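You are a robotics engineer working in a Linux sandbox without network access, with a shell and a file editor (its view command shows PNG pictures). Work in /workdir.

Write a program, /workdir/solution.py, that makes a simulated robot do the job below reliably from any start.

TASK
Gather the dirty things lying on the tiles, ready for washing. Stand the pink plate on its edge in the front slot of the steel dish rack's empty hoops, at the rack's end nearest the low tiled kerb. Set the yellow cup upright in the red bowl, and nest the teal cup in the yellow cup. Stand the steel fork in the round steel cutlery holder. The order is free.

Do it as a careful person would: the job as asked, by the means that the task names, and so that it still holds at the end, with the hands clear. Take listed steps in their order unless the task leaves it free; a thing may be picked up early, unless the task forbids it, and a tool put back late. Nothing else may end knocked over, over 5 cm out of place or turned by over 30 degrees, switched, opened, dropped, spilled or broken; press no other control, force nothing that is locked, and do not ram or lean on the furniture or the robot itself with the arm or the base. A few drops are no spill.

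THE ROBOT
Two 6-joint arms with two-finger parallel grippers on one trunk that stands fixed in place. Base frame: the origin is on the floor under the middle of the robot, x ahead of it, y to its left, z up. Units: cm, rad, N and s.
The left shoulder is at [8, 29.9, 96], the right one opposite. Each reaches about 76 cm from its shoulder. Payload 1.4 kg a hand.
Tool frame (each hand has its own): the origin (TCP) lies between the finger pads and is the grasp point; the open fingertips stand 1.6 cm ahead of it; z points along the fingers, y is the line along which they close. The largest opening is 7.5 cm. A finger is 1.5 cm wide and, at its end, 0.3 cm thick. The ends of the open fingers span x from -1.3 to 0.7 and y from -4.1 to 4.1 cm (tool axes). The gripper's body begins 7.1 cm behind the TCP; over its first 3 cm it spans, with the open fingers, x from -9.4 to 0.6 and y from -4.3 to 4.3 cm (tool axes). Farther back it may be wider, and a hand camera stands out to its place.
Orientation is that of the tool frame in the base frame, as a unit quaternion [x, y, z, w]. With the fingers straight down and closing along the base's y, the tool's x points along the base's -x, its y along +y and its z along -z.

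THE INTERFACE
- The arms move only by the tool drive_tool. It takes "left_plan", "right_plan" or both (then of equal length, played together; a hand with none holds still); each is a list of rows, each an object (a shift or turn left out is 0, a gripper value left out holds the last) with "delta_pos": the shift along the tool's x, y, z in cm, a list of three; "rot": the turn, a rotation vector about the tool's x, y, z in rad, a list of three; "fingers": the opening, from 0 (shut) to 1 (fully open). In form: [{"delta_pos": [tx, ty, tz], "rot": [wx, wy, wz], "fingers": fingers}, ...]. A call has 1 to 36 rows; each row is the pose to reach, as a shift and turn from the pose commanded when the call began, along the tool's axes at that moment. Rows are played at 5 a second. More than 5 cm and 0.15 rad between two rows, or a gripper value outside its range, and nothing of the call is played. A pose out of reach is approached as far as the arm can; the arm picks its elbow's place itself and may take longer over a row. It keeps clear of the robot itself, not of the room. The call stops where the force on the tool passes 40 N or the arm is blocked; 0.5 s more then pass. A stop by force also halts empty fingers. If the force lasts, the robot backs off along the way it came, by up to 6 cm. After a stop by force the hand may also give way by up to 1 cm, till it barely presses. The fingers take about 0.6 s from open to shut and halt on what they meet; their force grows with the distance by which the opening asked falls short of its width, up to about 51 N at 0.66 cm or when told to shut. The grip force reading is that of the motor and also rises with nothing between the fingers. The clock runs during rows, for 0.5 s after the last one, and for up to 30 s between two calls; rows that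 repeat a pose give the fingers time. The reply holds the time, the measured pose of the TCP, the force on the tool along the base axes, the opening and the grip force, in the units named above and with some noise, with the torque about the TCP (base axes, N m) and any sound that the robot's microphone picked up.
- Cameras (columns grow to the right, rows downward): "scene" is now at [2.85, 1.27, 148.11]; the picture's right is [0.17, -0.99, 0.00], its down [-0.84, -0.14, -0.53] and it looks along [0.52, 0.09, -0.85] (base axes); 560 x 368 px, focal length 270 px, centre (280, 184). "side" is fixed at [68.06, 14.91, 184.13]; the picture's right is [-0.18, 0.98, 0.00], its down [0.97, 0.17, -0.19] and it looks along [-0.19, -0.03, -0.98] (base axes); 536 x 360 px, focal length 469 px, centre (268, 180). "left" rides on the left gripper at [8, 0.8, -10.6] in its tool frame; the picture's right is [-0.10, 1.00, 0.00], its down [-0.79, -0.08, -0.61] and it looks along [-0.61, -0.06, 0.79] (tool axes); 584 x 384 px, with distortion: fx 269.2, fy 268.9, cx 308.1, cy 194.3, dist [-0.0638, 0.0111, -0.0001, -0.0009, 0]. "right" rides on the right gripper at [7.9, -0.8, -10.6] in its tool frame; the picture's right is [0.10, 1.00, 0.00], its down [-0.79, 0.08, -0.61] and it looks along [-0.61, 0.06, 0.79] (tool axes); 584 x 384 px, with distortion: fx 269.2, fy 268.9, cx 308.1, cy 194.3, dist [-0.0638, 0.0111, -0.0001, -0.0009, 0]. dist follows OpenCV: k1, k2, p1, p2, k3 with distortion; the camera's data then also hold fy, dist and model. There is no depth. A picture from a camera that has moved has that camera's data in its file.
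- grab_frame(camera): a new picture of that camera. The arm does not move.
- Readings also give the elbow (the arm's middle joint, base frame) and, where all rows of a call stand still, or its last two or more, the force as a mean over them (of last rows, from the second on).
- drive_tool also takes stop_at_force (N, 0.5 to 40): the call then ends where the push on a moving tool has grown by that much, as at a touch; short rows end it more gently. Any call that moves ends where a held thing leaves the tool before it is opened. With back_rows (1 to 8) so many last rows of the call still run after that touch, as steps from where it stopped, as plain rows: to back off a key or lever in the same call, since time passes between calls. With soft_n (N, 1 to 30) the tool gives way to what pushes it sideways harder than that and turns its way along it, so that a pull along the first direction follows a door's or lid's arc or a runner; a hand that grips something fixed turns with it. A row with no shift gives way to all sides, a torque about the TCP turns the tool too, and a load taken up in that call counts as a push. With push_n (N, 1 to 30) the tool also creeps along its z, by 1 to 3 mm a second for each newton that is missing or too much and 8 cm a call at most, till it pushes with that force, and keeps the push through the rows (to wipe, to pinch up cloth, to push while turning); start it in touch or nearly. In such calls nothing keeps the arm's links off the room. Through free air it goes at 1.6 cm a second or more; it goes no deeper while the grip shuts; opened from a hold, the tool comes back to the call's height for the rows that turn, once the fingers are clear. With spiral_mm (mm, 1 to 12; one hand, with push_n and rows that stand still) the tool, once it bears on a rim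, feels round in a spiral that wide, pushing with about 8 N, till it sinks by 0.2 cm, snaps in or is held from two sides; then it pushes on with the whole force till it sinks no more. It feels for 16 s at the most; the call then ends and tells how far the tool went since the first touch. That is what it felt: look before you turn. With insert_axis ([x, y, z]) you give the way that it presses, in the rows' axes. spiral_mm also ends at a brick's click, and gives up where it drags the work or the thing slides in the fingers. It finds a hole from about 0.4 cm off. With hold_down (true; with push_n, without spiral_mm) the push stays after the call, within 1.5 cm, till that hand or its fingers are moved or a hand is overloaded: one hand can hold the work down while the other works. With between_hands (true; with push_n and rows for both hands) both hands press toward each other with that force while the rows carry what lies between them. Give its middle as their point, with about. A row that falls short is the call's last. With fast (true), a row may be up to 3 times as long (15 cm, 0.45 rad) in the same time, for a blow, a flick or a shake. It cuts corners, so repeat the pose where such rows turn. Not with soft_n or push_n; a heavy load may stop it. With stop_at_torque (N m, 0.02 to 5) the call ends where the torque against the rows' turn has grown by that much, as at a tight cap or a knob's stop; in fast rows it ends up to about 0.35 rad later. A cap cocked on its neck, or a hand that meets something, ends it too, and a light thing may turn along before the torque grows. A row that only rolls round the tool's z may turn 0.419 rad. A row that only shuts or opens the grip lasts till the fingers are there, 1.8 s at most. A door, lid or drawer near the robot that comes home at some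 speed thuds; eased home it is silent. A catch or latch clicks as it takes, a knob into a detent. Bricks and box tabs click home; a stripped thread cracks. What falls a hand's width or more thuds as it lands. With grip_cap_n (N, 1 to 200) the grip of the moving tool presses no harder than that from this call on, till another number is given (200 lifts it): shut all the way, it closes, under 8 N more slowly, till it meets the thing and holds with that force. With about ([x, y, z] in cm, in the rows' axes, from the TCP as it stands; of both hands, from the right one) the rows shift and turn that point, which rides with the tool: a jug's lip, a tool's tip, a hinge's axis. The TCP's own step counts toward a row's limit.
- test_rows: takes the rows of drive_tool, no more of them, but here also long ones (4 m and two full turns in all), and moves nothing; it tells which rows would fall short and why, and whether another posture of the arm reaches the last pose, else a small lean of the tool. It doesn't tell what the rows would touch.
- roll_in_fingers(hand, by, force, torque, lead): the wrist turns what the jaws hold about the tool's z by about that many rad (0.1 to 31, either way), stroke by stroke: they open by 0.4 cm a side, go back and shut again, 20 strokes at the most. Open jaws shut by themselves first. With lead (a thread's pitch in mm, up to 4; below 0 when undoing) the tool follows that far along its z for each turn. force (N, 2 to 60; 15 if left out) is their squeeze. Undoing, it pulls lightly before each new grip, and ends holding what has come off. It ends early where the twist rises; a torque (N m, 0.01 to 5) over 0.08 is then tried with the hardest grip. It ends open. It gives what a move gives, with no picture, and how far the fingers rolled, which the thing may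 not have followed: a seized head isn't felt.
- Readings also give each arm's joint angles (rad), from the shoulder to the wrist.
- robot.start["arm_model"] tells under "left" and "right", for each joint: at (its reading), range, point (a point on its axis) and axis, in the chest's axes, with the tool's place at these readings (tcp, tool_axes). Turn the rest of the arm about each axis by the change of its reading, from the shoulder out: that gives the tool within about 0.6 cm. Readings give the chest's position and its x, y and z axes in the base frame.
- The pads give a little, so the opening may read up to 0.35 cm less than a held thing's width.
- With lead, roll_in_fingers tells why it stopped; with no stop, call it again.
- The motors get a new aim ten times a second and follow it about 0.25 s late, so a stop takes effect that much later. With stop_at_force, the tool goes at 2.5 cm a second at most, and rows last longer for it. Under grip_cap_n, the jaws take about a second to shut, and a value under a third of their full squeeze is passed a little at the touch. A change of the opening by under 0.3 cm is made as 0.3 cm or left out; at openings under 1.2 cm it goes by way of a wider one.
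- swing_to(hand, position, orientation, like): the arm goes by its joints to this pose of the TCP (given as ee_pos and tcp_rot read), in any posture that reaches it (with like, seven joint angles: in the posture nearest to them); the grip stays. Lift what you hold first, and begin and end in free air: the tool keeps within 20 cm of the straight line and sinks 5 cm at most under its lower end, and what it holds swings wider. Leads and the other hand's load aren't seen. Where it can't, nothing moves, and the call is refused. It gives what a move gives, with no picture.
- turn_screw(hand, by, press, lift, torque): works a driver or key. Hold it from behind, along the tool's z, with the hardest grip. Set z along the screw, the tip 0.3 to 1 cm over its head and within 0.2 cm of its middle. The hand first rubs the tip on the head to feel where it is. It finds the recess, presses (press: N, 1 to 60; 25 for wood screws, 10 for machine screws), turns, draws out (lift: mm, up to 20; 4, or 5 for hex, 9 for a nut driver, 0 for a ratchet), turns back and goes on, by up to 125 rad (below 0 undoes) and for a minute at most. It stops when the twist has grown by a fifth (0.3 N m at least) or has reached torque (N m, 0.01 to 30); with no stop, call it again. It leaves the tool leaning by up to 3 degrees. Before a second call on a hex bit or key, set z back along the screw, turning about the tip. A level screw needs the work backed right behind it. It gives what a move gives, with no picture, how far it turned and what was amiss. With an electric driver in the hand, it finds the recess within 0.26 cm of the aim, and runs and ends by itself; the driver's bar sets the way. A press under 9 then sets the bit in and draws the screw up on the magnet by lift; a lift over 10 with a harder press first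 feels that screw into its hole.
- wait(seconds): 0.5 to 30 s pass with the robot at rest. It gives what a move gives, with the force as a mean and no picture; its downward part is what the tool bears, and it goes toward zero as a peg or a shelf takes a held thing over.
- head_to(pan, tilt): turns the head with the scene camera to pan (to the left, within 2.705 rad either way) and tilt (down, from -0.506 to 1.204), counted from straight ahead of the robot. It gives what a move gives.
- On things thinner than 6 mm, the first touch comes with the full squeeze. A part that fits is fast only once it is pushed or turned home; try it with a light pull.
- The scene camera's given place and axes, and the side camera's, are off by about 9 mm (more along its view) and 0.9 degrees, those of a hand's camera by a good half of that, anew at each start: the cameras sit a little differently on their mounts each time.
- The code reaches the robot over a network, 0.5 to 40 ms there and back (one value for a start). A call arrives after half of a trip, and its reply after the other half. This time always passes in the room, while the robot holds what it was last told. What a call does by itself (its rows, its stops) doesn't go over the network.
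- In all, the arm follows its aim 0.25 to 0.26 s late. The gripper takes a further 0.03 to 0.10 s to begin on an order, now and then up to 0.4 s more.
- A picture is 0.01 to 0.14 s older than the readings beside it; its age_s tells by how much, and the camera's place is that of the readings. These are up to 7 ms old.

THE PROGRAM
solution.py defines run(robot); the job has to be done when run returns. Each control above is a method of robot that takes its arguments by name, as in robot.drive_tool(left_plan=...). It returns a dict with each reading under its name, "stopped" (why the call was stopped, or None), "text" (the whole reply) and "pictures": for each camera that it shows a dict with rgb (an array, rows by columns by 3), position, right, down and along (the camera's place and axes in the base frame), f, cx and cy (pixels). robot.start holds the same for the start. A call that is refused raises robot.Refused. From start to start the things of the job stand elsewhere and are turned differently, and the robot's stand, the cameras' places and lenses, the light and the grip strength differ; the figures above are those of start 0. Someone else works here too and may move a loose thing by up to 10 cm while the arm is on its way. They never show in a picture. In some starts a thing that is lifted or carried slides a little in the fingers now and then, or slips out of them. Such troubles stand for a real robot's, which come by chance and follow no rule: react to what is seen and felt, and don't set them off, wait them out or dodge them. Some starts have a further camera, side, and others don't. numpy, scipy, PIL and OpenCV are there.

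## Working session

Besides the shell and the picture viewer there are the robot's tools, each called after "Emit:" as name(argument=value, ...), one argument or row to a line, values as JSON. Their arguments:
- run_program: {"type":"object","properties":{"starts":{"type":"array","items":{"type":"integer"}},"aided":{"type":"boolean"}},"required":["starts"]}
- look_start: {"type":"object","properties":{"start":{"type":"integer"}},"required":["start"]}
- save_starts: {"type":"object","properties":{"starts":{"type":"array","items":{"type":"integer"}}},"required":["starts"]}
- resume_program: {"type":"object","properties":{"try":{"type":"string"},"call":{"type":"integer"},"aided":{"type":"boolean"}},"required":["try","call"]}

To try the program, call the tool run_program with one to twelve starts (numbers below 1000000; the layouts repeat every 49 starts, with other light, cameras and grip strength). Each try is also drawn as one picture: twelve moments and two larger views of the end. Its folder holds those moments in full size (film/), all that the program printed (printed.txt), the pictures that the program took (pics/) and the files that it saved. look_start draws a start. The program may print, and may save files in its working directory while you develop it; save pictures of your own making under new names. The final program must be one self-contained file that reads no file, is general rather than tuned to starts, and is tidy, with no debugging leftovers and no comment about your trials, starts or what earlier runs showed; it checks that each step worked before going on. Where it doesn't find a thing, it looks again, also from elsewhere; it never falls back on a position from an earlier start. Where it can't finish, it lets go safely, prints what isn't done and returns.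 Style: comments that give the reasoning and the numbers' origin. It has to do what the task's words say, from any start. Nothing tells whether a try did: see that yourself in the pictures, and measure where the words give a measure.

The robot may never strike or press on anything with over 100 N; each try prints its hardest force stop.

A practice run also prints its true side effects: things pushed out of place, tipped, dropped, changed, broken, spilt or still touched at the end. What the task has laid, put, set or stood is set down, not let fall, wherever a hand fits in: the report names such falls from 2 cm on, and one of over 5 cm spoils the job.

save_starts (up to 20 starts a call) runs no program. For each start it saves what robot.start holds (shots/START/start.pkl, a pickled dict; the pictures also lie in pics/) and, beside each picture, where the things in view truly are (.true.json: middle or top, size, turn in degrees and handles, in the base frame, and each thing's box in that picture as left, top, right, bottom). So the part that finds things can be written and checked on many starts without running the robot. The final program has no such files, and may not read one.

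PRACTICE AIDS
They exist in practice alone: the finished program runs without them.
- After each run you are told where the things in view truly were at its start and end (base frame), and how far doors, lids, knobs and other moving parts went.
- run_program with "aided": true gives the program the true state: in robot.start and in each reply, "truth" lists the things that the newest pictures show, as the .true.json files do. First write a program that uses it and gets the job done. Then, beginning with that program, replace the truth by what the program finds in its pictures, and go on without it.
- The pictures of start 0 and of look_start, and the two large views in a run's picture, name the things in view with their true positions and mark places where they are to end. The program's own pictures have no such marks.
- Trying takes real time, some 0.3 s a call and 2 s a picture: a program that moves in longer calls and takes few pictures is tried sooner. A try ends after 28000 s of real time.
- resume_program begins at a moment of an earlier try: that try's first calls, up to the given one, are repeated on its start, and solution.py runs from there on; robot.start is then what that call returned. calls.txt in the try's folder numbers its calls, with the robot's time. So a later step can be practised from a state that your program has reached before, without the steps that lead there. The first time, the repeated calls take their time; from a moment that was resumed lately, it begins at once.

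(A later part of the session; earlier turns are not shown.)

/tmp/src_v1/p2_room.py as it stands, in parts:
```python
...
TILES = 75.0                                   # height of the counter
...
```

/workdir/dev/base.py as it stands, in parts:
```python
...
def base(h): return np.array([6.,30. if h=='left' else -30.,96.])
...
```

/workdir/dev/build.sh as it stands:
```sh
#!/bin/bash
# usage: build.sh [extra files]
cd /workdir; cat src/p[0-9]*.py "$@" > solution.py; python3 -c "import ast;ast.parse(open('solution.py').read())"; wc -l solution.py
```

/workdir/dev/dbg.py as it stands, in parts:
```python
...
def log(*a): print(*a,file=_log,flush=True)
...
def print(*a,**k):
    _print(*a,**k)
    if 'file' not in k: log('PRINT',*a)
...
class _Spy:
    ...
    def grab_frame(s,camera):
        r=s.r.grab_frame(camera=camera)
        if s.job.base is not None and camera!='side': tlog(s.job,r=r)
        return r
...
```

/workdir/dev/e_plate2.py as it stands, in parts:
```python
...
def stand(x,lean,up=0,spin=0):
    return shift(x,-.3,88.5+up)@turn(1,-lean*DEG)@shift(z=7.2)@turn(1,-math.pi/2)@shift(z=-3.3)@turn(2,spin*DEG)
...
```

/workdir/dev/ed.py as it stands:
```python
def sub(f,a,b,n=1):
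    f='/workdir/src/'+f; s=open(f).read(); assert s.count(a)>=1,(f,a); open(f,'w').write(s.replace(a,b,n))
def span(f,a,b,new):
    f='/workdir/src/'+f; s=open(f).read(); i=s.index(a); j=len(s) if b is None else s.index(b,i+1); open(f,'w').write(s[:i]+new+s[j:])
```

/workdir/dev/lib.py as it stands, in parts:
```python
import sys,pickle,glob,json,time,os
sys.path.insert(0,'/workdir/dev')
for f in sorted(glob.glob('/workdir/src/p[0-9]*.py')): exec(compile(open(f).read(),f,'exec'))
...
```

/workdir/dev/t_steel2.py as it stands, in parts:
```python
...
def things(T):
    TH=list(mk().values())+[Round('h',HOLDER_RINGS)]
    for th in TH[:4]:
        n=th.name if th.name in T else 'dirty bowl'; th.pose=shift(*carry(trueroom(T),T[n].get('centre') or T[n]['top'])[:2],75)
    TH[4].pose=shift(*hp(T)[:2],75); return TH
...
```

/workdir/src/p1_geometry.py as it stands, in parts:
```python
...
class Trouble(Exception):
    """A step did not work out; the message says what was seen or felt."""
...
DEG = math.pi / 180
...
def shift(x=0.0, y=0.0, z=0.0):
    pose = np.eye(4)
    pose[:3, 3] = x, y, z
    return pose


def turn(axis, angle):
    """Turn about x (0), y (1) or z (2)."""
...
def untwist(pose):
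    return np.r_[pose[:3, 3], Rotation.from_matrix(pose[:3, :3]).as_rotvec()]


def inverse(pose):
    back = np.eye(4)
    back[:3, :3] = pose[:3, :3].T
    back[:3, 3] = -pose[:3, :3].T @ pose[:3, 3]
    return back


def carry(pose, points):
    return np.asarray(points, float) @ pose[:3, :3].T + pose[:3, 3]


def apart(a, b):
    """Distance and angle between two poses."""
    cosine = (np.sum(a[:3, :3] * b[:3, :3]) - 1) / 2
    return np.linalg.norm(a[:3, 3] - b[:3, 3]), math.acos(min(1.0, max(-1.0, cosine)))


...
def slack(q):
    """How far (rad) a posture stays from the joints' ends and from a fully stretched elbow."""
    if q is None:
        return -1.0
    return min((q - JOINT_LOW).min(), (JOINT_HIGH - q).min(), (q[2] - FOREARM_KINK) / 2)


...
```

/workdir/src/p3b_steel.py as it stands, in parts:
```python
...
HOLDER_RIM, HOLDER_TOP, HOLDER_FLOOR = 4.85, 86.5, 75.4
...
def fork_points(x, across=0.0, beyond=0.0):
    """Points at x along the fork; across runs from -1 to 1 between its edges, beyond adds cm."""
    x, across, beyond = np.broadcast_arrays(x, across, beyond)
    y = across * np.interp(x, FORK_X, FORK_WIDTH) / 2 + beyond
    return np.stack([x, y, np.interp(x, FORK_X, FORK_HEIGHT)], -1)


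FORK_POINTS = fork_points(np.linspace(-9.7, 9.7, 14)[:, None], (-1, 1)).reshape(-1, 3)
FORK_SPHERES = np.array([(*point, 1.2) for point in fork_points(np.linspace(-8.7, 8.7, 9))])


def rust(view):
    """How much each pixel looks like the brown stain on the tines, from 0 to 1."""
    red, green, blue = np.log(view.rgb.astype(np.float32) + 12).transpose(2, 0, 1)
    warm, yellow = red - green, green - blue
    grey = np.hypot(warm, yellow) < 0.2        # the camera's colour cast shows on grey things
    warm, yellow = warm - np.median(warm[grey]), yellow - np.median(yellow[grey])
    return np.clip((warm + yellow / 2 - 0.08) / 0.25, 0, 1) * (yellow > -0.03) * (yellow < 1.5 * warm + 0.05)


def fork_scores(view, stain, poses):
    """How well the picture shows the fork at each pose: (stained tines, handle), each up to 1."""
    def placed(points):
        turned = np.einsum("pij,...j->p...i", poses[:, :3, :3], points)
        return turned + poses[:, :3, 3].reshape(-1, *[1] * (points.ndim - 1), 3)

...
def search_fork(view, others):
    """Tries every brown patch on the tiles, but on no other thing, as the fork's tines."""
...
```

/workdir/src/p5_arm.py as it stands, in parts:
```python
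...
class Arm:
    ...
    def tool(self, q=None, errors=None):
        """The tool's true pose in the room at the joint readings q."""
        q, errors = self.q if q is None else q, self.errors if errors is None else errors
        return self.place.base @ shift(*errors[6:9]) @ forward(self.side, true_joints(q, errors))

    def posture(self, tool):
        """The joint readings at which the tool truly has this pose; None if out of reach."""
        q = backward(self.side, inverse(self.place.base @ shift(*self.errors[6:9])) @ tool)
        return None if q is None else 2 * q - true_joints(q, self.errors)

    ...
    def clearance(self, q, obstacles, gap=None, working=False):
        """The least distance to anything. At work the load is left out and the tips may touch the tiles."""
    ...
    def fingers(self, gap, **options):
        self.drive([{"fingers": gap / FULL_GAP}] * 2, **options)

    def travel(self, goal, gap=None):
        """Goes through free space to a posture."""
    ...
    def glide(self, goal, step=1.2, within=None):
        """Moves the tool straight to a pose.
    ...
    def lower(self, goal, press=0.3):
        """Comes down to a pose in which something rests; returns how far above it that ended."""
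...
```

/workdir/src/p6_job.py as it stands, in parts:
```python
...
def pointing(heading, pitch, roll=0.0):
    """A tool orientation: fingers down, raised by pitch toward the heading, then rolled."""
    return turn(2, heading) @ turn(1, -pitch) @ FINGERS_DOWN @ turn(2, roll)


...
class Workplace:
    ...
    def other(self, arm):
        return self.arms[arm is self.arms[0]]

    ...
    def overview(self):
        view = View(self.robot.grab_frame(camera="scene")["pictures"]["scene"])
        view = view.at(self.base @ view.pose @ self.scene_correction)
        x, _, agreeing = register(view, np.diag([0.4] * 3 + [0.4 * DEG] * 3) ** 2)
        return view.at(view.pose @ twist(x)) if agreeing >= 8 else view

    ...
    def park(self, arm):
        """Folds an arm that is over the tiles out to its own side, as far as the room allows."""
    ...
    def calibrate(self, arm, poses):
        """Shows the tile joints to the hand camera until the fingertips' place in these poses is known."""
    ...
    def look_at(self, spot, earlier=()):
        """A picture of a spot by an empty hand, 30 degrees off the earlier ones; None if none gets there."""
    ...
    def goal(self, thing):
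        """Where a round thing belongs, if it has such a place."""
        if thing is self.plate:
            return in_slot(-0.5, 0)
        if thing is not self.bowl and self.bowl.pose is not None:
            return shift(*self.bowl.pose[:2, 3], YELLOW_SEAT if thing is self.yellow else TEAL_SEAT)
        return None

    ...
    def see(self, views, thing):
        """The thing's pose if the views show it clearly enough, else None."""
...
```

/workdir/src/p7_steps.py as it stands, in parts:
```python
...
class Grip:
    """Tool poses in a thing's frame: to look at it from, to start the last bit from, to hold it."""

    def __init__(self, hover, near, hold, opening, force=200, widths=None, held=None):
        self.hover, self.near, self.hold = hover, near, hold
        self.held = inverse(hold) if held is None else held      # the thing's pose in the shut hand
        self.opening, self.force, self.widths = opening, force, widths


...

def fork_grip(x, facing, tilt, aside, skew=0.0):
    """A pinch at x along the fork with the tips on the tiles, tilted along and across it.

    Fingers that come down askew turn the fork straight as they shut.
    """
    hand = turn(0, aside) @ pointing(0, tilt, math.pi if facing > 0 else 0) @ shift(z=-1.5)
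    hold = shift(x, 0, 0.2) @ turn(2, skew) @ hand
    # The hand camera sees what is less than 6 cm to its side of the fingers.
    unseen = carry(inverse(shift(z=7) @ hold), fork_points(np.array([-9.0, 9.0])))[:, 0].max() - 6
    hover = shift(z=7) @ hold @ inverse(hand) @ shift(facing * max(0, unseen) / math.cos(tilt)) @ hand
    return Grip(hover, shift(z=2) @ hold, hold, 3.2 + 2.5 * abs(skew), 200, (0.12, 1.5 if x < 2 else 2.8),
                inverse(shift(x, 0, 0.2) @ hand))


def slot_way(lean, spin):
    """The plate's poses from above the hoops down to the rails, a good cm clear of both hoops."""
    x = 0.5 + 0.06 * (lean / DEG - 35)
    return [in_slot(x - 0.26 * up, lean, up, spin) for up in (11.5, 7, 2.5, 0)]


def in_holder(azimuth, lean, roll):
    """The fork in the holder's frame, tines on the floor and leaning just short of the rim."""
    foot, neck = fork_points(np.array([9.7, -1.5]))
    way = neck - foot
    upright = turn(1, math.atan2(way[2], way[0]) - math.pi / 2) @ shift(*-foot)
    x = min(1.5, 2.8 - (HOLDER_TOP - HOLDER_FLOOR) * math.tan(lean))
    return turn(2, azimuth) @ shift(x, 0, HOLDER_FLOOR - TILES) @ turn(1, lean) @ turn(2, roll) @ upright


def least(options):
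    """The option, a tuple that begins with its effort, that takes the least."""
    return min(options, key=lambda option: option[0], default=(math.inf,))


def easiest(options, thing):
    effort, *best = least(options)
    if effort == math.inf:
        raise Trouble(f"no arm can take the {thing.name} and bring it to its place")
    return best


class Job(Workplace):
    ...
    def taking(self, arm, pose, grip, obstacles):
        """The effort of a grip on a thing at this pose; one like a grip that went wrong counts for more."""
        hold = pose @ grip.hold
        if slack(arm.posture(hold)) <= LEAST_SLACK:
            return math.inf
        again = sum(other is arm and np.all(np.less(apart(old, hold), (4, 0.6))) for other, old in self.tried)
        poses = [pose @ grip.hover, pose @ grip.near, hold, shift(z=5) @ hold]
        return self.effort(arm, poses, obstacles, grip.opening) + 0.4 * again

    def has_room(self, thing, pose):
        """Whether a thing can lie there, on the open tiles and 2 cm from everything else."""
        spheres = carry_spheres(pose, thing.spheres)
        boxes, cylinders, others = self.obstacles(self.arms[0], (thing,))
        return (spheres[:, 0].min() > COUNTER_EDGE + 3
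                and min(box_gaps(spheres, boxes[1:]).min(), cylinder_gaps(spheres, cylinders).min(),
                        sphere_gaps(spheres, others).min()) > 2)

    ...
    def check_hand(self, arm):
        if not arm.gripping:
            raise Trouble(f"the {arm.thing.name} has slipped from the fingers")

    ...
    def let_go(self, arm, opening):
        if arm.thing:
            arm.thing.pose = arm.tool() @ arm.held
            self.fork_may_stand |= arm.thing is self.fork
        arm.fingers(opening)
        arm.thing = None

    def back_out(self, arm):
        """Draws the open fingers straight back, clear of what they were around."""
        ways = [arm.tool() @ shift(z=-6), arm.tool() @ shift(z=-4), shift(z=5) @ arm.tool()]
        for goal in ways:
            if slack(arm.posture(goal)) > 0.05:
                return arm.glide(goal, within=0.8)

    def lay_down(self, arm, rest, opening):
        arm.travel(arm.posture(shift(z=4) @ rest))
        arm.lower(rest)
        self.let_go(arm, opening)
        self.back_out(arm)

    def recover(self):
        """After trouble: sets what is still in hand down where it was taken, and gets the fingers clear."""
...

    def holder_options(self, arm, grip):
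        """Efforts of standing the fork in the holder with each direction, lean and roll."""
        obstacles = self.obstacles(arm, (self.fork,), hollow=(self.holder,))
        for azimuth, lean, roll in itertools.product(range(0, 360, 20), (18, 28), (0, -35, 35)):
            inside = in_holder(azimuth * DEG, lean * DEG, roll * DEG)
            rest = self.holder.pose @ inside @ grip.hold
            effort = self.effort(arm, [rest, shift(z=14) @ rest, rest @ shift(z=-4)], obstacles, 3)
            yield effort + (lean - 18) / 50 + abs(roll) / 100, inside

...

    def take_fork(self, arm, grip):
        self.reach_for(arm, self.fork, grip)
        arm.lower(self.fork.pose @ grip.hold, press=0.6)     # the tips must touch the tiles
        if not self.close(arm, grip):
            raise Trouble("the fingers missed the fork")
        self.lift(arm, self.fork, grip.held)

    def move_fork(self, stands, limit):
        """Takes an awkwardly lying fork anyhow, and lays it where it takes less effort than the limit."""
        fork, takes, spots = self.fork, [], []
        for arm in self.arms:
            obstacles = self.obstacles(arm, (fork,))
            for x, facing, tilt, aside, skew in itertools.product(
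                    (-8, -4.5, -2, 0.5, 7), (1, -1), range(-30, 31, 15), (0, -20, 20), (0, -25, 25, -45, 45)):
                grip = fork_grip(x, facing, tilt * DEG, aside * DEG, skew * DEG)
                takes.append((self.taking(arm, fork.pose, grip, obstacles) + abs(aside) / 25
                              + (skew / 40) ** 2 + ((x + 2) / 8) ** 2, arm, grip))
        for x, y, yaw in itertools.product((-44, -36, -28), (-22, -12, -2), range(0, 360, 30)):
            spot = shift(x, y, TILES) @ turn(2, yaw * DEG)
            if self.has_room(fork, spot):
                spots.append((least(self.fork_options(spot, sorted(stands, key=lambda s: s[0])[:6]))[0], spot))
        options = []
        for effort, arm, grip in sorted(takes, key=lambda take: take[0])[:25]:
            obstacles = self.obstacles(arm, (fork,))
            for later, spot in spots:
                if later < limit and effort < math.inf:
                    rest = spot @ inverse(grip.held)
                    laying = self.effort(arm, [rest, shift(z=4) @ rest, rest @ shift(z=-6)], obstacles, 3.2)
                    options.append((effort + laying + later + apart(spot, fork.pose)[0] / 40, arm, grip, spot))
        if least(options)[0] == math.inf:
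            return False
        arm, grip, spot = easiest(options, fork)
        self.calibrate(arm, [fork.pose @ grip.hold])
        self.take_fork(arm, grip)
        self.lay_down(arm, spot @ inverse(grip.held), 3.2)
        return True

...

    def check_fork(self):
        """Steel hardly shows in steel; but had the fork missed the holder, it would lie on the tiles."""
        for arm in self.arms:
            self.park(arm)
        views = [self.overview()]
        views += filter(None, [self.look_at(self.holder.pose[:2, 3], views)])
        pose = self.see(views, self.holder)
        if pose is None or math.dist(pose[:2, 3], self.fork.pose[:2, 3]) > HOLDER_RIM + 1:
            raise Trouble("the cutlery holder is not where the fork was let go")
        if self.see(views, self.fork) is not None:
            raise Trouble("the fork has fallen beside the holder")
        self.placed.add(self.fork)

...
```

View /workdir/m0.png

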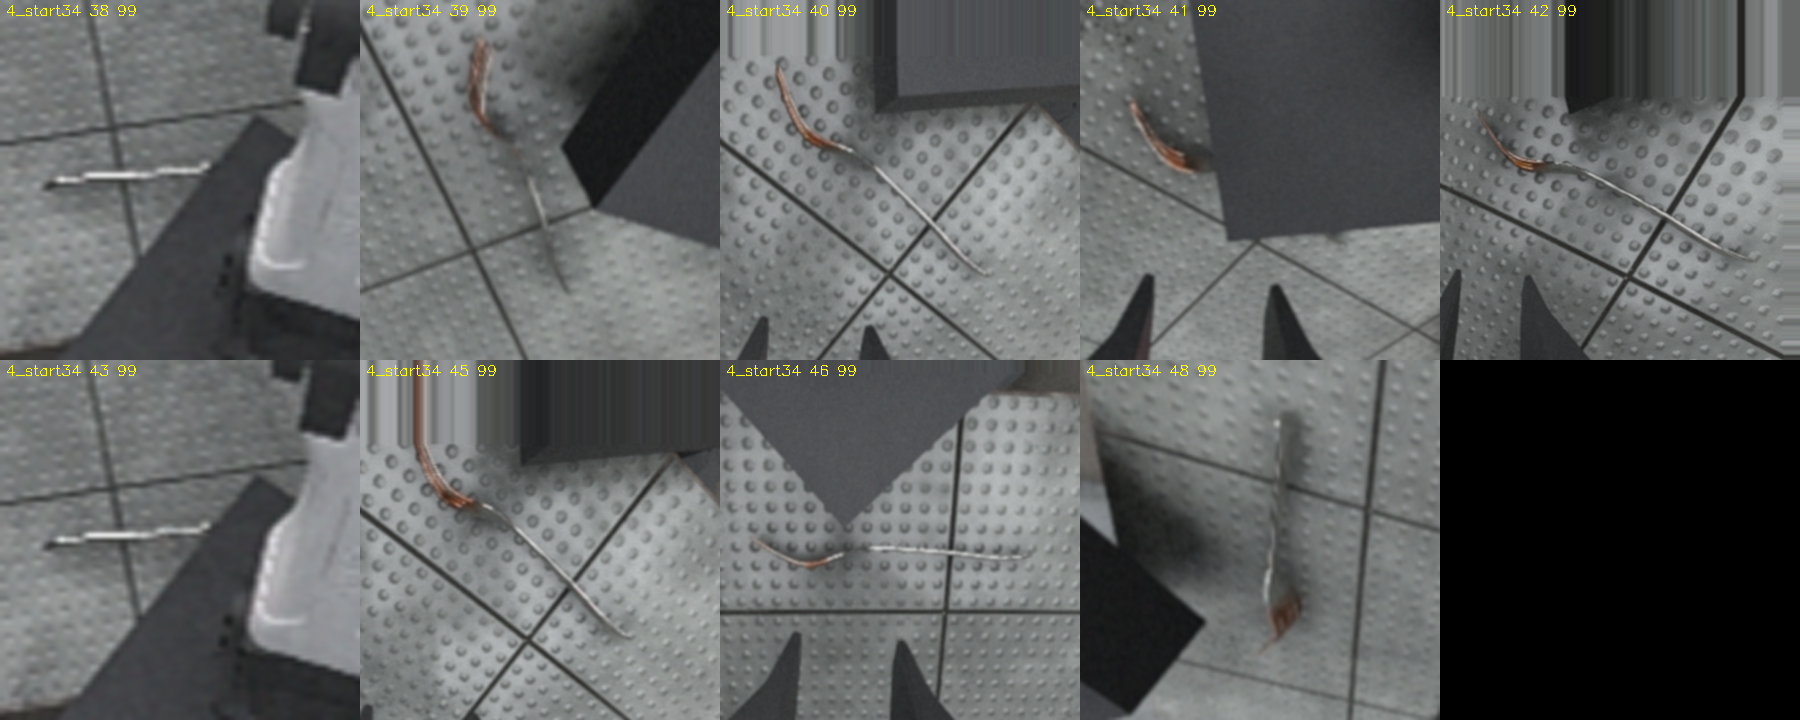

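```bash
cd /workdir/dev; cp -r ../src ../src_v14; cat > /tmp/e1.py <<'E'
import sys; sys.path.insert(0,'/workdir/dev')
from ed import *
sub('p3b_steel.py','''FORK_SPHERES = np.array([(*point, 1.2) for point in fork_points(np.linspace(-8.7, 8.7, 9))])
''','''FORK_SPHERES = np.array([(*point, 1.2) for point in fork_points(np.linspace(-8.7, 8.7, 9))])


def resting(roll):
    """The fork rolled about its length, and pitched so that its middle lies as low as it can."""
    poses = [turn(1, pitch * DEG) @ turn(0, roll) for pitch in np.arange(-8, 8, 0.25)]
    poses = [shift(z=0.15 - carry(pose, FORK_POINTS)[:, 2].min()) @ pose for pose in poses]
    return min(poses, key=lambda pose: pose[2, 3])


FORK_RESTS = [resting(roll * DEG) for roll in (0, 180, 99, -99)]     # face up, face down, on edge


def level(pose):
    """The frame on the tiles under a fork, turned as it is."""
    return shift(*pose[:2, 3], TILES) @ turn(2, math.atan2(pose[1, 0], pose[0, 0]))
''')
span('p7_steps.py','def fork_grip(','def slot_way','''def fork_grip(rest, x, facing, tilt, skew=0.0):
    """A pinch at x along a fork that rests this way, the camera toward the tines or away (facing).

    Both fingertips touch the tiles, since the flat handle rolls out of a pinch that leans sideways.
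    Fingers that come down askew turn the fork straight as they shut.
    """
    back, spine, ahead = carry(rest, fork_points(x + np.array([-0.7, 0, 0.7])))
    edges = carry(rest, fork_points(x, (-1, 1)))
    width = abs(edges[1, 1] - edges[0, 1])
    station = (inverse(rest) @ shift(*spine[:2], 0.2)
               @ turn(2, math.atan2(*(ahead - back)[1::-1]) + (0 if facing > 0 else math.pi)))
    hand = pointing(0, tilt, math.pi) @ shift(z=-1.5)
    place = station @ turn(2, skew)
    # The hand camera sees what is less than 6 cm to its side of the fingers.
    unseen = carry(inverse(place @ shift(z=7) @ hand), fork_points(9.0 * facing))[0] - 6
    hover = place @ shift(max(0, unseen) / math.cos(tilt), 0, 7) @ hand
    # A deep bite near the centre of gravity holds best. The full squeeze would pop the thin edges out.
    bite = edges[:, 2].max()
    cost = (1.2 / min(bite, 1.2)) ** 2 - 1 + (x / 8) ** 2 + (skew / 0.7) ** 2 if bite > 0.5 else math.inf
    return Grip(hover, place @ shift(z=2) @ hand, place @ hand, width + 2.4 + 2.5 * abs(skew), 25,
                (0.12, width + 0.7), inverse(station @ hand), cost)


''')
sub('p7_steps.py','''force=200, widths=None, held=None):''','''force=200, widths=None, held=None, cost=0.0):''')
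sub('p7_steps.py','''        self.opening, self.force, self.widths = opening, force, widths''','''        self.opening, self.force, self.widths, self.cost = opening, force, widths, cost''')
sub('p7_steps.py','''obstacles, grip.opening) + 0.4 * again''','''obstacles, grip.opening) + grip.cost + 0.4 * again''')
span('p7_steps.py','def in_holder(','def least','''def in_holder(held, end, azimuth, lean):
    """The tool in the holder's frame, with that end of the fork (1: tines) on the floor.

    The fork leans away from the hand, about 2.5 cm from the wall at its foot and at the rim.
    """
    foot, neck = carry(held, fork_points(np.array([9.7, -1.5]) * end))
    pitch = math.atan2(*(foot - neck)[::2]) - lean
    return (turn(2, azimuth) @ shift(-2.2, 0, HOLDER_FLOOR - TILES) @ pointing(0, pitch) @ shift(*-foot))


''')
span('p7_steps.py','    def holder_options(','    def take_fork','''    def holder_options(self, arm, held, end):
        """Efforts of standing the fork in the holder from each direction and with each lean."""
        obstacles = self.obstacles(arm, (self.fork,), hollow=(self.holder,))
        for azimuth, lean in itertools.product(range(0, 360, 20), (20, 10)):
            inside = in_holder(held, end, azimuth * DEG, lean * DEG)
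            rest = self.holder.pose @ inside
            effort = self.effort(arm, [rest, shift(z=14) @ rest, rest @ shift(z=-6)], obstacles, 2.5)
            yield effort + (20 - lean) / 40, inside

    def fork_options(self, pose, stands):
        """Efforts of taking the fork at this pose and standing it, with the holder's options given."""
        obstacles = {arm: self.obstacles(arm, (self.fork,)) for arm in self.arms}
        for effort, arm, grip, inside in stands:
            yield effort + self.taking(arm, pose, grip, obstacles[arm]), arm, grip, inside

''')
span('p7_steps.py','    def move_fork(','    def check_fork','''    def move_fork(self, rest, stands, limit):
        """Takes an awkwardly lying fork anyhow, and lays it where it takes less effort than the limit."""
        fork, takes, spots = self.fork, [], []
        for arm in self.arms:
            obstacles = self.obstacles(arm, (fork,))
            for x, facing, tilt, skew in itertools.product(
                    (-5, -2, 0.5, 4.5, 7.5), (1, -1), range(-45, 31, 15), (0, -25, 25, -45, 45)):
                grip = fork_grip(rest, x, facing, tilt * DEG, skew * DEG)
                takes.append((self.taking(arm, fork.pose, grip, obstacles), arm, grip))
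        for x, y, yaw in itertools.product((-44, -36, -28), (-22, -12, -2), range(0, 360, 30)):
            spot = shift(x, y, TILES) @ turn(2, yaw * DEG) @ rest
            if self.has_room(fork, spot):
                spots.append((least(self.fork_options(spot, stands[:8]))[0], spot))
        options = []
        for effort, arm, grip in sorted(takes, key=lambda take: take[0])[:25]:
            obstacles = self.obstacles(arm, (fork,))
            for later, spot in spots:
                if later < limit and effort < math.inf:
                    down = spot @ inverse(grip.held)
                    laying = self.effort(arm, [down, shift(z=4) @ down, down @ shift(z=-6)], obstacles, 3.2)
                    options.append((effort + laying + later + apart(spot, fork.pose)[0] / 40, arm, grip, down))
        if least(options)[0] == math.inf:
            return False
        arm, grip, down = easiest(options, fork)
        self.calibrate(arm, [fork.pose @ grip.hold])
        self.take_fork(arm, grip)
        self.lay_down(arm, down, arm.gap + 2.2)
        return True

    def stand_fork(self):
        """The end on the camera's side goes down: the tines, unless it lies face down and is taken by them."""
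        fork, stands = self.fork, []
        rest = inverse(level(fork.pose)) @ fork.pose
        end, stations = (1, (0.5, -1.5, -3.5)) if rest[2, 2] > -0.7 else (-1, (3.5, 5))
        for arm, x, tilt in itertools.product(self.arms, stations, range(-20, 31, 10)):
            grip = fork_grip(rest, x, end, tilt * DEG)
            effort, inside = least(self.holder_options(arm, grip.held, end))
            if effort < math.inf:
                stands.append((effort, arm, grip, inside))
        stands.sort(key=lambda stand: stand[0] + stand[2].cost)
        best = least(self.fork_options(fork.pose, stands))
        if best[0] > 4.5 and self.move_fork(rest, stands, best[0] - 1):
            return
        arm, grip, inside = easiest([best], fork)

        rest = self.holder.pose @ inside
        self.calibrate(arm, [fork.pose @ grip.hold, rest])
        self.take_fork(arm, grip)
        arm.travel(arm.posture(shift(z=14) @ rest))
        self.check_hand(arm)
        pose = self.see([self.overview()], self.holder)
        if pose is not None and apart(pose, self.holder.pose)[0] > 1.5:
            raise Trouble("the cutlery holder is not where it was")
        arm.glide(shift(z=12.5) @ rest, within=0.5)
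        arm.glide(shift(z=2.5) @ rest, within=0.5)
        if arm.lower(rest) > 3:
            raise Trouble("the fork does not go down into the holder")
        self.let_go(arm, arm.gap + 1.7)
        self.back_out(arm)
        self.check_fork()

''')
E
python3 /tmp/e1.py; cat t_plan.py; python3 - <<'E'
from lib import *
for r in FORK_RESTS: print(untwist(r)[:3],math.asin(r[2,0])/DEG, carry(r,fork_points(np.array([-5,-2,.5,3.5,5,7.5])[:,None],(-1,1)))[...,2].max(1))
g=fork_grip(FORK_RESTS[0],.5,1,20*DEG); print(g.hold,g.hover,g.cost); P=in_holder(g.held,1,0,20*DEG); print(P, carry(P@g.held,fork_points(np.array([9.7,5,0,-2,-9.7]))))
E
```

```text
from fake import *
import lib
def look(self):
    _,slope,prior=self.camera(self.q); self.doubt=self.doubt-self.doubt@slope.T@np.linalg.solve(prior+PICTURE_NOISE,slope@self.doubt); self.place.looks+=1
Job.check_fork=lambda s:(s.look_at(s.holder.pose[:2,3]),s.placed.add(s.fork)); Arm.look=look; Job.refit=lambda s,v,t:None; Job.look_in_hand=lambda s,a:None; Job.overview=lambda s:None; Job.see=lambda s,v,t:None
_e=easiest; OUT=[]
def e(o,t):
    o=list(o); r=_e(o,t); fn=sys._getframe(1).f_code.co_name
    if isinstance(r[0],Arm): OUT.append(f'{t.name[:4] if fn=="set_cup" else fn} {r[0].name[0]} {min(x[0] for x in o):.1f}'+(f' l{r[2]/DEG:.0f} s{r[3]/DEG:.0f}' if fn=='rack_plate' else '')+(f' x{carry(r[1].hold,(0,0,1.5))[0]:.0f} f{np.sign(r[1].hold[0,0]):+.0f} t{math.asin(r[1].hold[0,2])/DEG:.0f} s{math.asin(r[1].hold[1,2])/DEG:.0f}' if t.name=='fork' else ''))
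    return r
lib.easiest=e
def go(i,seed=0):
    j=fakejob(i); OUT.clear(); j.looks=0; t0=time.time()
    if seed:
        rng=np.random.default_rng(seed*100+i); th=j.things[rng.integers(6)]
        for _ in range(200):
            a=rng.uniform(0,6.3); P=shift(*rng.uniform(5,10)*np.array([math.cos(a),math.sin(a)]))@th.pose; pts=carry(P,th.points)
            if -56<P[0,3] and pts[:,0].max()<-13 and pts[:,1].max()<23 and np.linalg.norm(pts[:,:2]-(-36,-63),axis=1).min()>16 and all(np.linalg.norm(pts[:,:2]-o.pose[:2,3],axis=1).min()>getattr(o,'radius',1)+1 and np.linalg.norm(P[:2,3]-o.pose[:2,3])>6 for o in j.things if o is not th): OUT.append(f'[{th.name} {P[:2,3].round()}]'); th.pose=P; break
    for st,th in ((j.set_yellow,j.yellow),(j.nest_teal,j.teal),(j.rack_plate,j.plate),(j.stand_fork,j.fork)):
      for rep in range(3):
        try:
            j.searching=True
            for a in j.arms: j.park(a)
            j.searching=False; j.fork_may_stand=False
            st()
            if th in j.placed or th is not j.fork and j.in_place(th): j.placed.add(th); break
        except Trouble as t:
            import traceback
            OUT.append(f'!!{th.name}: {str(t)[:40]} @'+'/'.join(f'{f.name}:{f.lineno}' for f in traceback.extract_tb(t.__traceback__)[1:-1]))
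            try: j.recover()
            except Trouble as t: OUT.append(f'!!!{t}')
            break
    try:
        j.searching=True
        for a in j.arms: j.park(a)
    except Trouble as t: OUT.append(f'!!!{t}')
    return f'{i} '+' | '.join(OUT)+f' rows {j.robot.rows} looks {j.looks} {time.time()-t0:.0f}s'
if __name__=='__main__':
    from multiprocessing import Pool
    seed=int(sys.argv[1]); L=[int(a) for a in sys.argv[2:]] or range(40)
    with Pool(2) as p:
        for r in p.starmap(go,[(i,seed) for i in L]): print(r)
[0. 0. 0.] 0.0 [0.7  1.   1.22 0.45 0.18 0.8 ]
[0.   0.   1.34] 5.5 [0.17 0.15 0.18 1.23 1.64 1.26]
[0.   0.   1.15] 3.0 [1.25 1.24 1.3  2.29 2.6  2.65]
[0.   0.   1.15] 3.0 [1.25 1.24 1.3  2.29 2.6  2.65]
[[ 0.94  0.    0.34 -0.01]
 [ 0.   -1.    0.    0.  ]
 [ 0.34  0.   -0.94  1.61]
 [ 0.    0.    0.    1.  ]] [[ 0.94  0.    0.34  0.1 ]
 [ 0.   -1.    0.    0.  ]
 [ 0.34  0.   -0.94  8.61]
 [ 0.    0.    0.    1.  ]] 0.00390625
[[-0.57  0.    0.82  0.73]
 [ 0.    1.    0.   -0.  ]
 [-0.82  0.   -0.57  9.67]
 [ 0.    0.    0.    1.  ]] [[-2.2   0.    0.4 ]
 [ 0.84 -0.    4.46]
 [ 1.12 -0.    9.56]
 [ 1.82 -0.   11.44]
 [ 4.59 -0.   18.68]]
```

```bash
cd /workdir; cat > dev/e_fork2.py <<'E'

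_TR={}
_tl=tlog
def tlog(job,*names,r=None):
    r=r or job.robot.grab_frame(camera='side')
    for t in r.get('truth',[]):
        if t['name']=='fork': _TR['fork']=t
    _tl(job,*names,r=r)
def truepose(job):
    t=_TR['fork']; L=job.base@shift(t['centre'][0],t['centre'][1],TILES)@turn(2,t['yaw']*DEG)
    h=carry(inverse(L),carry(job.base,t['handles'][0])) if t.get('handles') else None
    k=0 if t['tilt']<40 else 1 if t['tilt']>140 else 2 if h[1]>0 else 3
    R=FORK_RESTS[k]; c=carry(R,(0,0,1.1)); log('TRUEREST',k,t,h)
    return L@shift(-c[0],-c[1])@R
def _exp(self):
    fork=self.fork; rng=np.random.default_rng(int(abs(self.robot.start['head pan, tilt'][0]*1e4)))
    _refit=Job.refit
    def refit(s,v,th):
        if th is not fork: _refit(s,v,th)
    Job.refit=refit; off=np.zeros(3)
    for n in range(7):
        try:
            for a in self.arms: self.park(a)
            views=[self.overview()]; self.robot.grab_frame(camera='scene'); fork.pose=truepose(self)
            for _ in range(2): views+=filter(None,[self.look_at(fork.pose[:2,3],views)])
            fork.pose=truepose(self)
            if abs(_TR['fork']['centre'][2]-76)>1: break
            # truth in the room frame is off by the error of the base estimate: take it from the teal cup
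            if n==0:
                p,sc=search_fork(views[-1],self.things[:-1]); off=(p-fork.pose)[:3,3]*(1,1,0); log('OFF',off,sc)
            fork.pose=shift(*off)@fork.pose; rest=inverse(level(fork.pose))@fork.pose; takes=[]
            for arm in self.arms:
                ob=self.obstacles(arm,(fork,))
                for x,f,tl in itertools.product((-5,-2,.5,4.5,7.5),(1,-1),range(-45,31,15)):
                    g=fork_grip(rest,x,f,tl*DEG); takes.append((self.taking(arm,fork.pose,g,ob),arm,g))
            arm,g=easiest(takes,fork); self.park(self.other(arm)); self.calibrate(arm,[fork.pose@g.hold]); self.take_fork(arm,g); self.tried=[]
            for _ in range(3000):
                T=shift(-41+rng.normal()*1.5,-14+rng.normal()*3,rng.uniform(86,95))@pointing(rng.uniform(0,6.3),rng.uniform(.3,1.5),rng.uniform(0,6.3)); q=arm.posture(T)
                if slack(q)>.15 and arm.clearance(q,self.obstacles(arm))>3: break
            arm.travel(q); self.let_go(arm,6); self.robot.wait(seconds=1.); fork.pose=None
            arm.glide(shift(z=8)@arm.tool())
        except Trouble as tr:
            print('exp',tr); self.recover()
    raise _Done
class _Done(BaseException): pass
Job.rack_plate=_exp
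_run3=run
def run(robot):
    try: _run3(robot)
    except _Done: pass
E
dev/build.sh dev/dbg.py dev/e_fork2.py; cd dev; cat > /tmp/e2.py <<'E'
s=open('t_plan.py').read()
s=s.replace("""f{np.sign(r[1].hold[0,0]):+.0f} t{math.asin(r[1].hold[0,2])/DEG:.0f} s{math.asin(r[1].hold[1,2])/DEG:.0f}'""","""f{np.sign(r[1].hold[0,0]):+.0f} t{math.asin(r[1].hold[0,2])/DEG:.0f} s{math.asin(r[1].hold[1,0])/DEG:.0f}'""")
s=s.replace("    for st,th in (","    if os.environ.get('FORK'):\n        j.yellow.pose=j.goal(j.yellow); j.teal.pose=j.goal(j.teal); j.plate.pose=j.goal(j.plate)\n    for st,th in (").replace("(j.stand_fork,j.fork)):","(j.stand_fork,j.fork))[3*bool(os.environ.get('FORK')):]:")
open('t_plan.py','w').write(s)
E
python3 /tmp/e2.py; FORK=1 OMP_NUM_THREADS=1 python3 t_plan.py 0 | sed 's/ looks.*//'
```

```text
1850 solution.py
0 move_fork r 5.3 x0 f+1 t-27 s21 | stand_fork l 4.1 x-1 f+1 t20 s0 rows 428
1 stand_fork r 2.6 x-1 f+1 t10 s0 rows 182
2 stand_fork r 2.4 x-2 f+1 t20 s0 rows 136
3 stand_fork r 2.2 x0 f+1 t30 s0 rows 207
4 stand_fork r 2.5 x-2 f+1 t10 s0 rows 181
5 stand_fork l 3.0 x-2 f+1 t10 s0 rows 288
6 stand_fork r 2.6 x-2 f+1 t10 s0 rows 166
7 move_fork r 3.9 x0 f-1 t-15 s-0 | stand_fork r 3.0 x0 f+1 t30 s-0 rows 249
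8 stand_fork r 2.9 x-2 f+1 t10 s0 rows 162
9 stand_fork r 3.0 x-4 f+1 t0 s0 rows 181
10 move_fork l 4.5 x0 f-1 t0 s0 | stand_fork l 4.1 x-2 f+1 t10 s0 rows 358
11 stand_fork r 3.3 x-2 f+1 t10 s0 rows 142
12 move_fork r 6.2 x1 f+1 t-30 s0 | stand_fork l 4.5 x-1 f+1 t10 s-0 rows 394
13 stand_fork r 3.2 x-2 f+1 t20 s0 rows 290
14 move_fork l 4.4 x0 f-1 t0 s-0 | stand_fork l 3.5 x-2 f+1 t30 s0 rows 316
15 move_fork r 4.0 x0 f-1 t-15 s-0 | stand_fork r 3.2 x0 f+1 t30 s-0 rows 299
16 stand_fork l 2.2 x0 f+1 t30 s0 rows 174
17 move_fork r 5.7 x0 f+1 t-27 s-21 | stand_fork l 5.7 x-1 f+1 t10 s0 rows 367
18 move_fork r 4.6 x1 f+1 t-30 s0 | stand_fork l 3.8 x-1 f+1 t30 s0 rows 414
19 stand_fork r 2.5 x-2 f+1 t10 s0 rows 173
20 stand_fork r 2.3 x0 f+1 t30 s0 rows 188
21 stand_fork l 3.8 x-4 f+1 t-10 s0 rows 213
22 stand_fork r 2.5 x-1 f+1 t10 s0 rows 141
23 stand_fork l 2.6 x-1 f+1 t10 s0 rows 244
24 stand_fork r 2.6 x-2 f+1 t10 s0 rows 189
25 stand_fork l 2.6 x-2 f+1 t10 s0 rows 229
26 stand_fork r 3.5 x-2 f+1 t20 s0 rows 197
27 stand_fork r 2.1 x0 f+1 t30 s0 rows 205
28 stand_fork r 2.4 x0 f+1 t30 s0 rows 142
29 stand_fork r 3.0 x-2 f+1 t20 s0 rows 281
30 stand_fork r 2.5 x-2 f+1 t10 s0 rows 189
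31 stand_fork r 2.1 x-1 f+1 t20 s0 rows 175
32 stand_fork r 2.2 x-1 f+1 t20 s0 rows 140
33 stand_fork r 2.4 x-2 f+1 t20 s0 rows 184
34 move_fork r 7.2 x1 f-1 t-27 s21 | stand_fork r 2.9 x0 f+1 t30 s-0 rows 261
35 stand_fork r 2.5 x-2 f+1 t10 s0 rows 148
36 move_fork r 5.2 x0 f-1 t0 s25 | stand_fork r 3.3 x-2 f+1 t20 s-0 rows 240
37 stand_fork r 3.0 x-1 f+1 t20 s0 rows 201
38 stand_fork r 2.8 x-2 f+1 t20 s0 rows 173
39 move_fork r 5.6 x0 f-1 t-27 s21 | stand_fork r 4.2 x-2 f+1 t30 s-0 rows 235
```

Emit:
run_program(
  starts=[14,31,20,57],
  aided=true,
)

```text
start 14: the program ran to its end; ended at 222 s after 134 calls; force stops 0; side effects: none; picture: runs/016_start14/film.png
truly, at the start (base frame, cm): pink plate middle [52.8, 25.3, 76.7], turned -97.0 degrees; left front plate slot top [79.4, 19.2, 84.5], turned -90.0 degrees; yellow cup middle [50.4, 7.8, 79.0], turned 97.0 degrees; dirty bowl top [27.8, 23.9, 76.0], turned 91.0 degrees; teal cup middle [41.0, 8.1, 79.0], turned 89.0 degrees; dirty cup top [50.4, 7.8, 75.6], turned 97.0 degrees; fork middle [31.8, -13.1, 76.1], turned 33.0 degrees; spoon holder top [48.6, -5.3, 75.4], turned -16.0 degrees; steel wok turner middle [52.2, -39.7, 85.1], turned -158.0 degrees; big wash pot middle [43.4, -43.5, 81.3], turned -103.0 degrees; red bowl middle [27.8, 23.9, 78.2], turned 91.0 degrees; steel spoon holder middle [48.6, -5.3, 80.8], turned -16.0 degrees; blue scouring sponge middle [63.4, -11.9, 75.9]; old pipe offcut middle [75.0, -53.4, 74.8], turned -90.0 degrees
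truly, at the end (base frame, cm): pink plate middle [52.8, 25.3, 76.7], turned -97.0 degrees; left front plate slot top [79.4, 19.2, 84.5], turned -90.0 degrees; yellow cup middle [28.0, 23.8, 80.0], turned 81.0 degrees; dirty bowl top [27.8, 23.9, 76.0], turned 91.0 degrees; teal cup middle [28.0, 23.8, 84.5], turned -150.0 degrees; dirty cup top [28.0, 23.8, 76.6], turned 81.0 degrees; fork middle [40.9, -5.7, 76.1], turned 63.0 degrees; spoon holder top [48.7, -5.4, 75.4], turned -16.0 degrees; steel spoon holder middle [48.7, -5.4, 80.8], turned -16.0 degrees; red bowl middle [27.8, 23.9, 78.2], turned 91.0 degrees; big wash pot middle [43.4, -43.5, 81.3], turned -103.0 degrees; steel wok turner middle [52.2, -39.7, 85.1], turned -158.0 degrees; blue scouring sponge middle [63.4, -11.9, 75.9]
exp the fingers missed the fork
exp the right arm was stopped: stopped in row 5 (right hand): the held thing left the tool; the commanded pose is now the measured one
exp no arm can take the fork and bring it to its place
exp no arm can take the fork and bring it to its place
exp no arm can take the fork and bring it to its place
exp no arm can take the fork and bring it to its place

start 31: the program ran to its end; ended at 261 s after 166 calls; force stops 0; side effects: none; picture: runs/016_start31/film.png
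truly, at the start (base frame, cm): pink plate middle [54.0, -10.3, 76.7], turned 87.0 degrees; left front plate slot top [80.8, -14.3, 84.5], turned -87.0 degrees; yellow cup middle [56.9, -28.7, 79.0], turned -87.0 degrees; dirty bowl top [30.9, -8.4, 76.0], turned 14.0 degrees; teal cup middle [47.8, -31.1, 79.0], turned -2.0 degrees; dirty cup top [56.9, -28.7, 75.6], turned -87.0 degrees; fork middle [30.4, -32.1, 76.1], turned 115.0 degrees; red bowl middle [30.9, -8.4, 78.2], turned 14.0 degrees; steel spoon holder middle [52.3, -49.5, 80.8], turned 69.0 degrees
truly, at the end (base frame, cm): pink plate middle [54.0, -10.3, 76.7], turned 87.0 degrees; left front plate slot top [80.8, -14.3, 84.5], turned -87.0 degrees; yellow cup middle [31.2, -8.4, 80.0], turned -129.0 degrees; dirty bowl top [30.9, -8.4, 76.0], turned 14.0 degrees; teal cup middle [31.2, -8.4, 84.9], turned 59.0 degrees; dirty cup top [31.2, -8.4, 76.6], turned -129.0 degrees; fork middle [38.5, -45.0, 76.1], turned -128.0 degrees; steel spoon holder middle [52.3, -49.5, 80.8], turned 69.0 degrees; blue scouring sponge middle [66.4, -46.2, 75.9]; big wash pot middle [48.1, -78.8, 81.3], turned -100.0 degrees; steel wok turner middle [56.7, -74.6, 85.1], turned -155.0 degrees; red bowl middle [30.9, -8.4, 78.2], turned 14.0 degrees
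exp the fingers missed the fork
exp the fingers missed the fork
exp the fingers missed the fork
exp the fingers missed the fork
exp the fingers missed the fork

start 20: the program ran to its end; ended at 336 s after 185 calls; force stops 0; side effects: none; picture: runs/016_start20/film.png
truly, at the start (base frame, cm): pink plate middle [55.8, 20.2, 76.7], turned 96.0 degrees; left front plate slot top [81.7, 18.0, 84.5], turned -84.0 degrees; yellow cup middle [58.7, 2.2, 79.0], turned -84.0 degrees; dirty bowl top [31.2, 6.0, 76.0], turned 7.0 degrees; teal cup middle [46.1, -0.4, 79.0], turned 20.0 degrees; dirty cup top [58.7, 2.2, 75.6], turned -84.0 degrees; fork middle [36.3, -21.5, 76.1], turned -44.0 degrees; spoon holder top [54.0, -10.4, 75.4], turned -84.0 degrees; red bowl middle [31.2, 6.0, 78.2], turned 7.0 degrees; steel spoon holder middle [54.0, -10.4, 80.8], turned -84.0 degrees
truly, at the end (base frame, cm): pink plate middle [55.9, 20.2, 76.7], turned 95.0 degrees; left front plate slot top [81.7, 18.0, 84.5], turned -84.0 degrees; yellow cup middle [31.2, 5.8, 80.0], turned -152.0 degrees; dirty bowl top [31.1, 6.0, 76.0], turned 7.0 degrees; teal cup middle [31.2, 5.8, 84.5], turned 2.0 degrees; dirty cup top [31.2, 5.8, 76.6], turned -152.0 degrees; fork middle [35.0, -5.1, 76.1], turned 44.0 degrees; spoon holder top [54.0, -10.4, 75.4], turned -84.0 degrees; red bowl middle [31.1, 6.0, 78.2], turned 7.0 degrees; steel spoon holder middle [54.0, -10.4, 80.8], turned -84.0 degrees; blue scouring sponge middle [69.3, -14.7, 75.9]
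truly, parts that move: blue tap lever turns from 0 (shut) to 90 (open) degrees: 0 at the start, 0 to 0 on the way, 0 at the end
exp the right arm was stopped: stopped in row 5 (right hand): the held thing left the tool; the commanded pose is now the measured one
exp the left arm was stopped: stopped in row 5 (left hand): the held thing left the tool; the commanded pose is now the measured one
exp the right arm was stopped: stopped in row 7 (right hand): the held thing left the tool; the commanded pose is now the measured one

start 57: the program ran to its end; ended at 235 s after 130 calls; force stops 0; side effects: none; picture: runs/016_start57/film.png
truly, at the start (base frame, cm): pink plate middle [50.8, 20.1, 76.7], turned -96.0 degrees; left front plate slot top [79.5, 10.4, 84.5], turned -96.0 degrees; yellow cup middle [53.7, -0.3, 79.0], turned -96.0 degrees; dirty bowl top [28.4, 16.5, 76.0], turned -19.0 degrees; teal cup middle [43.4, 2.6, 79.0], turned -124.0 degrees; dirty cup top [53.7, -0.3, 75.6], turned -96.0 degrees; fork middle [27.7, -5.7, 76.1], turned 137.0 degrees; spoon holder top [45.8, -13.7, 75.4], turned 22.0 degrees; steel wok turner middle [46.5, -45.6, 85.1], turned -163.0 degrees; steel spoon holder middle [45.8, -13.7, 80.8], turned 22.0 degrees; big wash pot middle [37.3, -48.5, 81.3], turned -109.0 degrees; blue scouring sponge middle [60.4, -19.0, 75.9]; small white bowl middle [76.7, -15.1, 92.6], turned 5.0 degrees; red bowl middle [28.4, 16.5, 78.2], turned -19.0 degrees; mint green pan middle [75.5, -14.3, 88.8], turned 147.0 degrees; blue bowl middle [81.8, -26.2, 94.7], turned -20.0 degrees
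truly, at the end (base frame, cm): pink plate middle [50.8, 20.1, 76.7], turned -96.0 degrees; left front plate slot top [79.5, 10.4, 84.5], turned -96.0 degrees; yellow cup middle [28.8, 17.6, 80.0], turned -141.0 degrees; dirty bowl top [28.4, 16.5, 76.0], turned -19.0 degrees; teal cup middle [28.8, 17.6, 85.0], turned -178.0 degrees; dirty cup top [28.8, 17.6, 76.6], turned -141.0 degrees; fork middle [40.8, -2.2, 76.1], turned 137.0 degrees; spoon holder top [45.8, -13.7, 75.4], turned 22.0 degrees; steel spoon holder middle [45.8, -13.7, 80.8], turned 22.0 degrees; red bowl middle [28.4, 16.5, 78.2], turned -19.0 degrees; steel wok turner middle [46.5, -45.6, 85.1], turned -163.0 degrees; big wash pot middle [37.3, -48.5, 81.3], turned -109.0 degrees; blue scouring sponge middle [60.4, -19.0, 75.9]; small white bowl middle [76.7, -15.1, 92.6], turned 5.0 degrees; green plate middle [82.9, -3.1, 90.6], turned -3.0 degrees; small white plate middle [83.0, -1.5, 89.1], turned -2.0 degrees
teal cup: the teal cup is not where it was
exp no arm can take the fork and bring it to its place
exp no arm can take the fork and bring it to its place
exp no arm can take the fork and bring it to its place
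exp no arm can take the fork and bring it to its place
exp no arm can take the fork and bring it to its place
exp no arm can take the fork and bring it to its place
```

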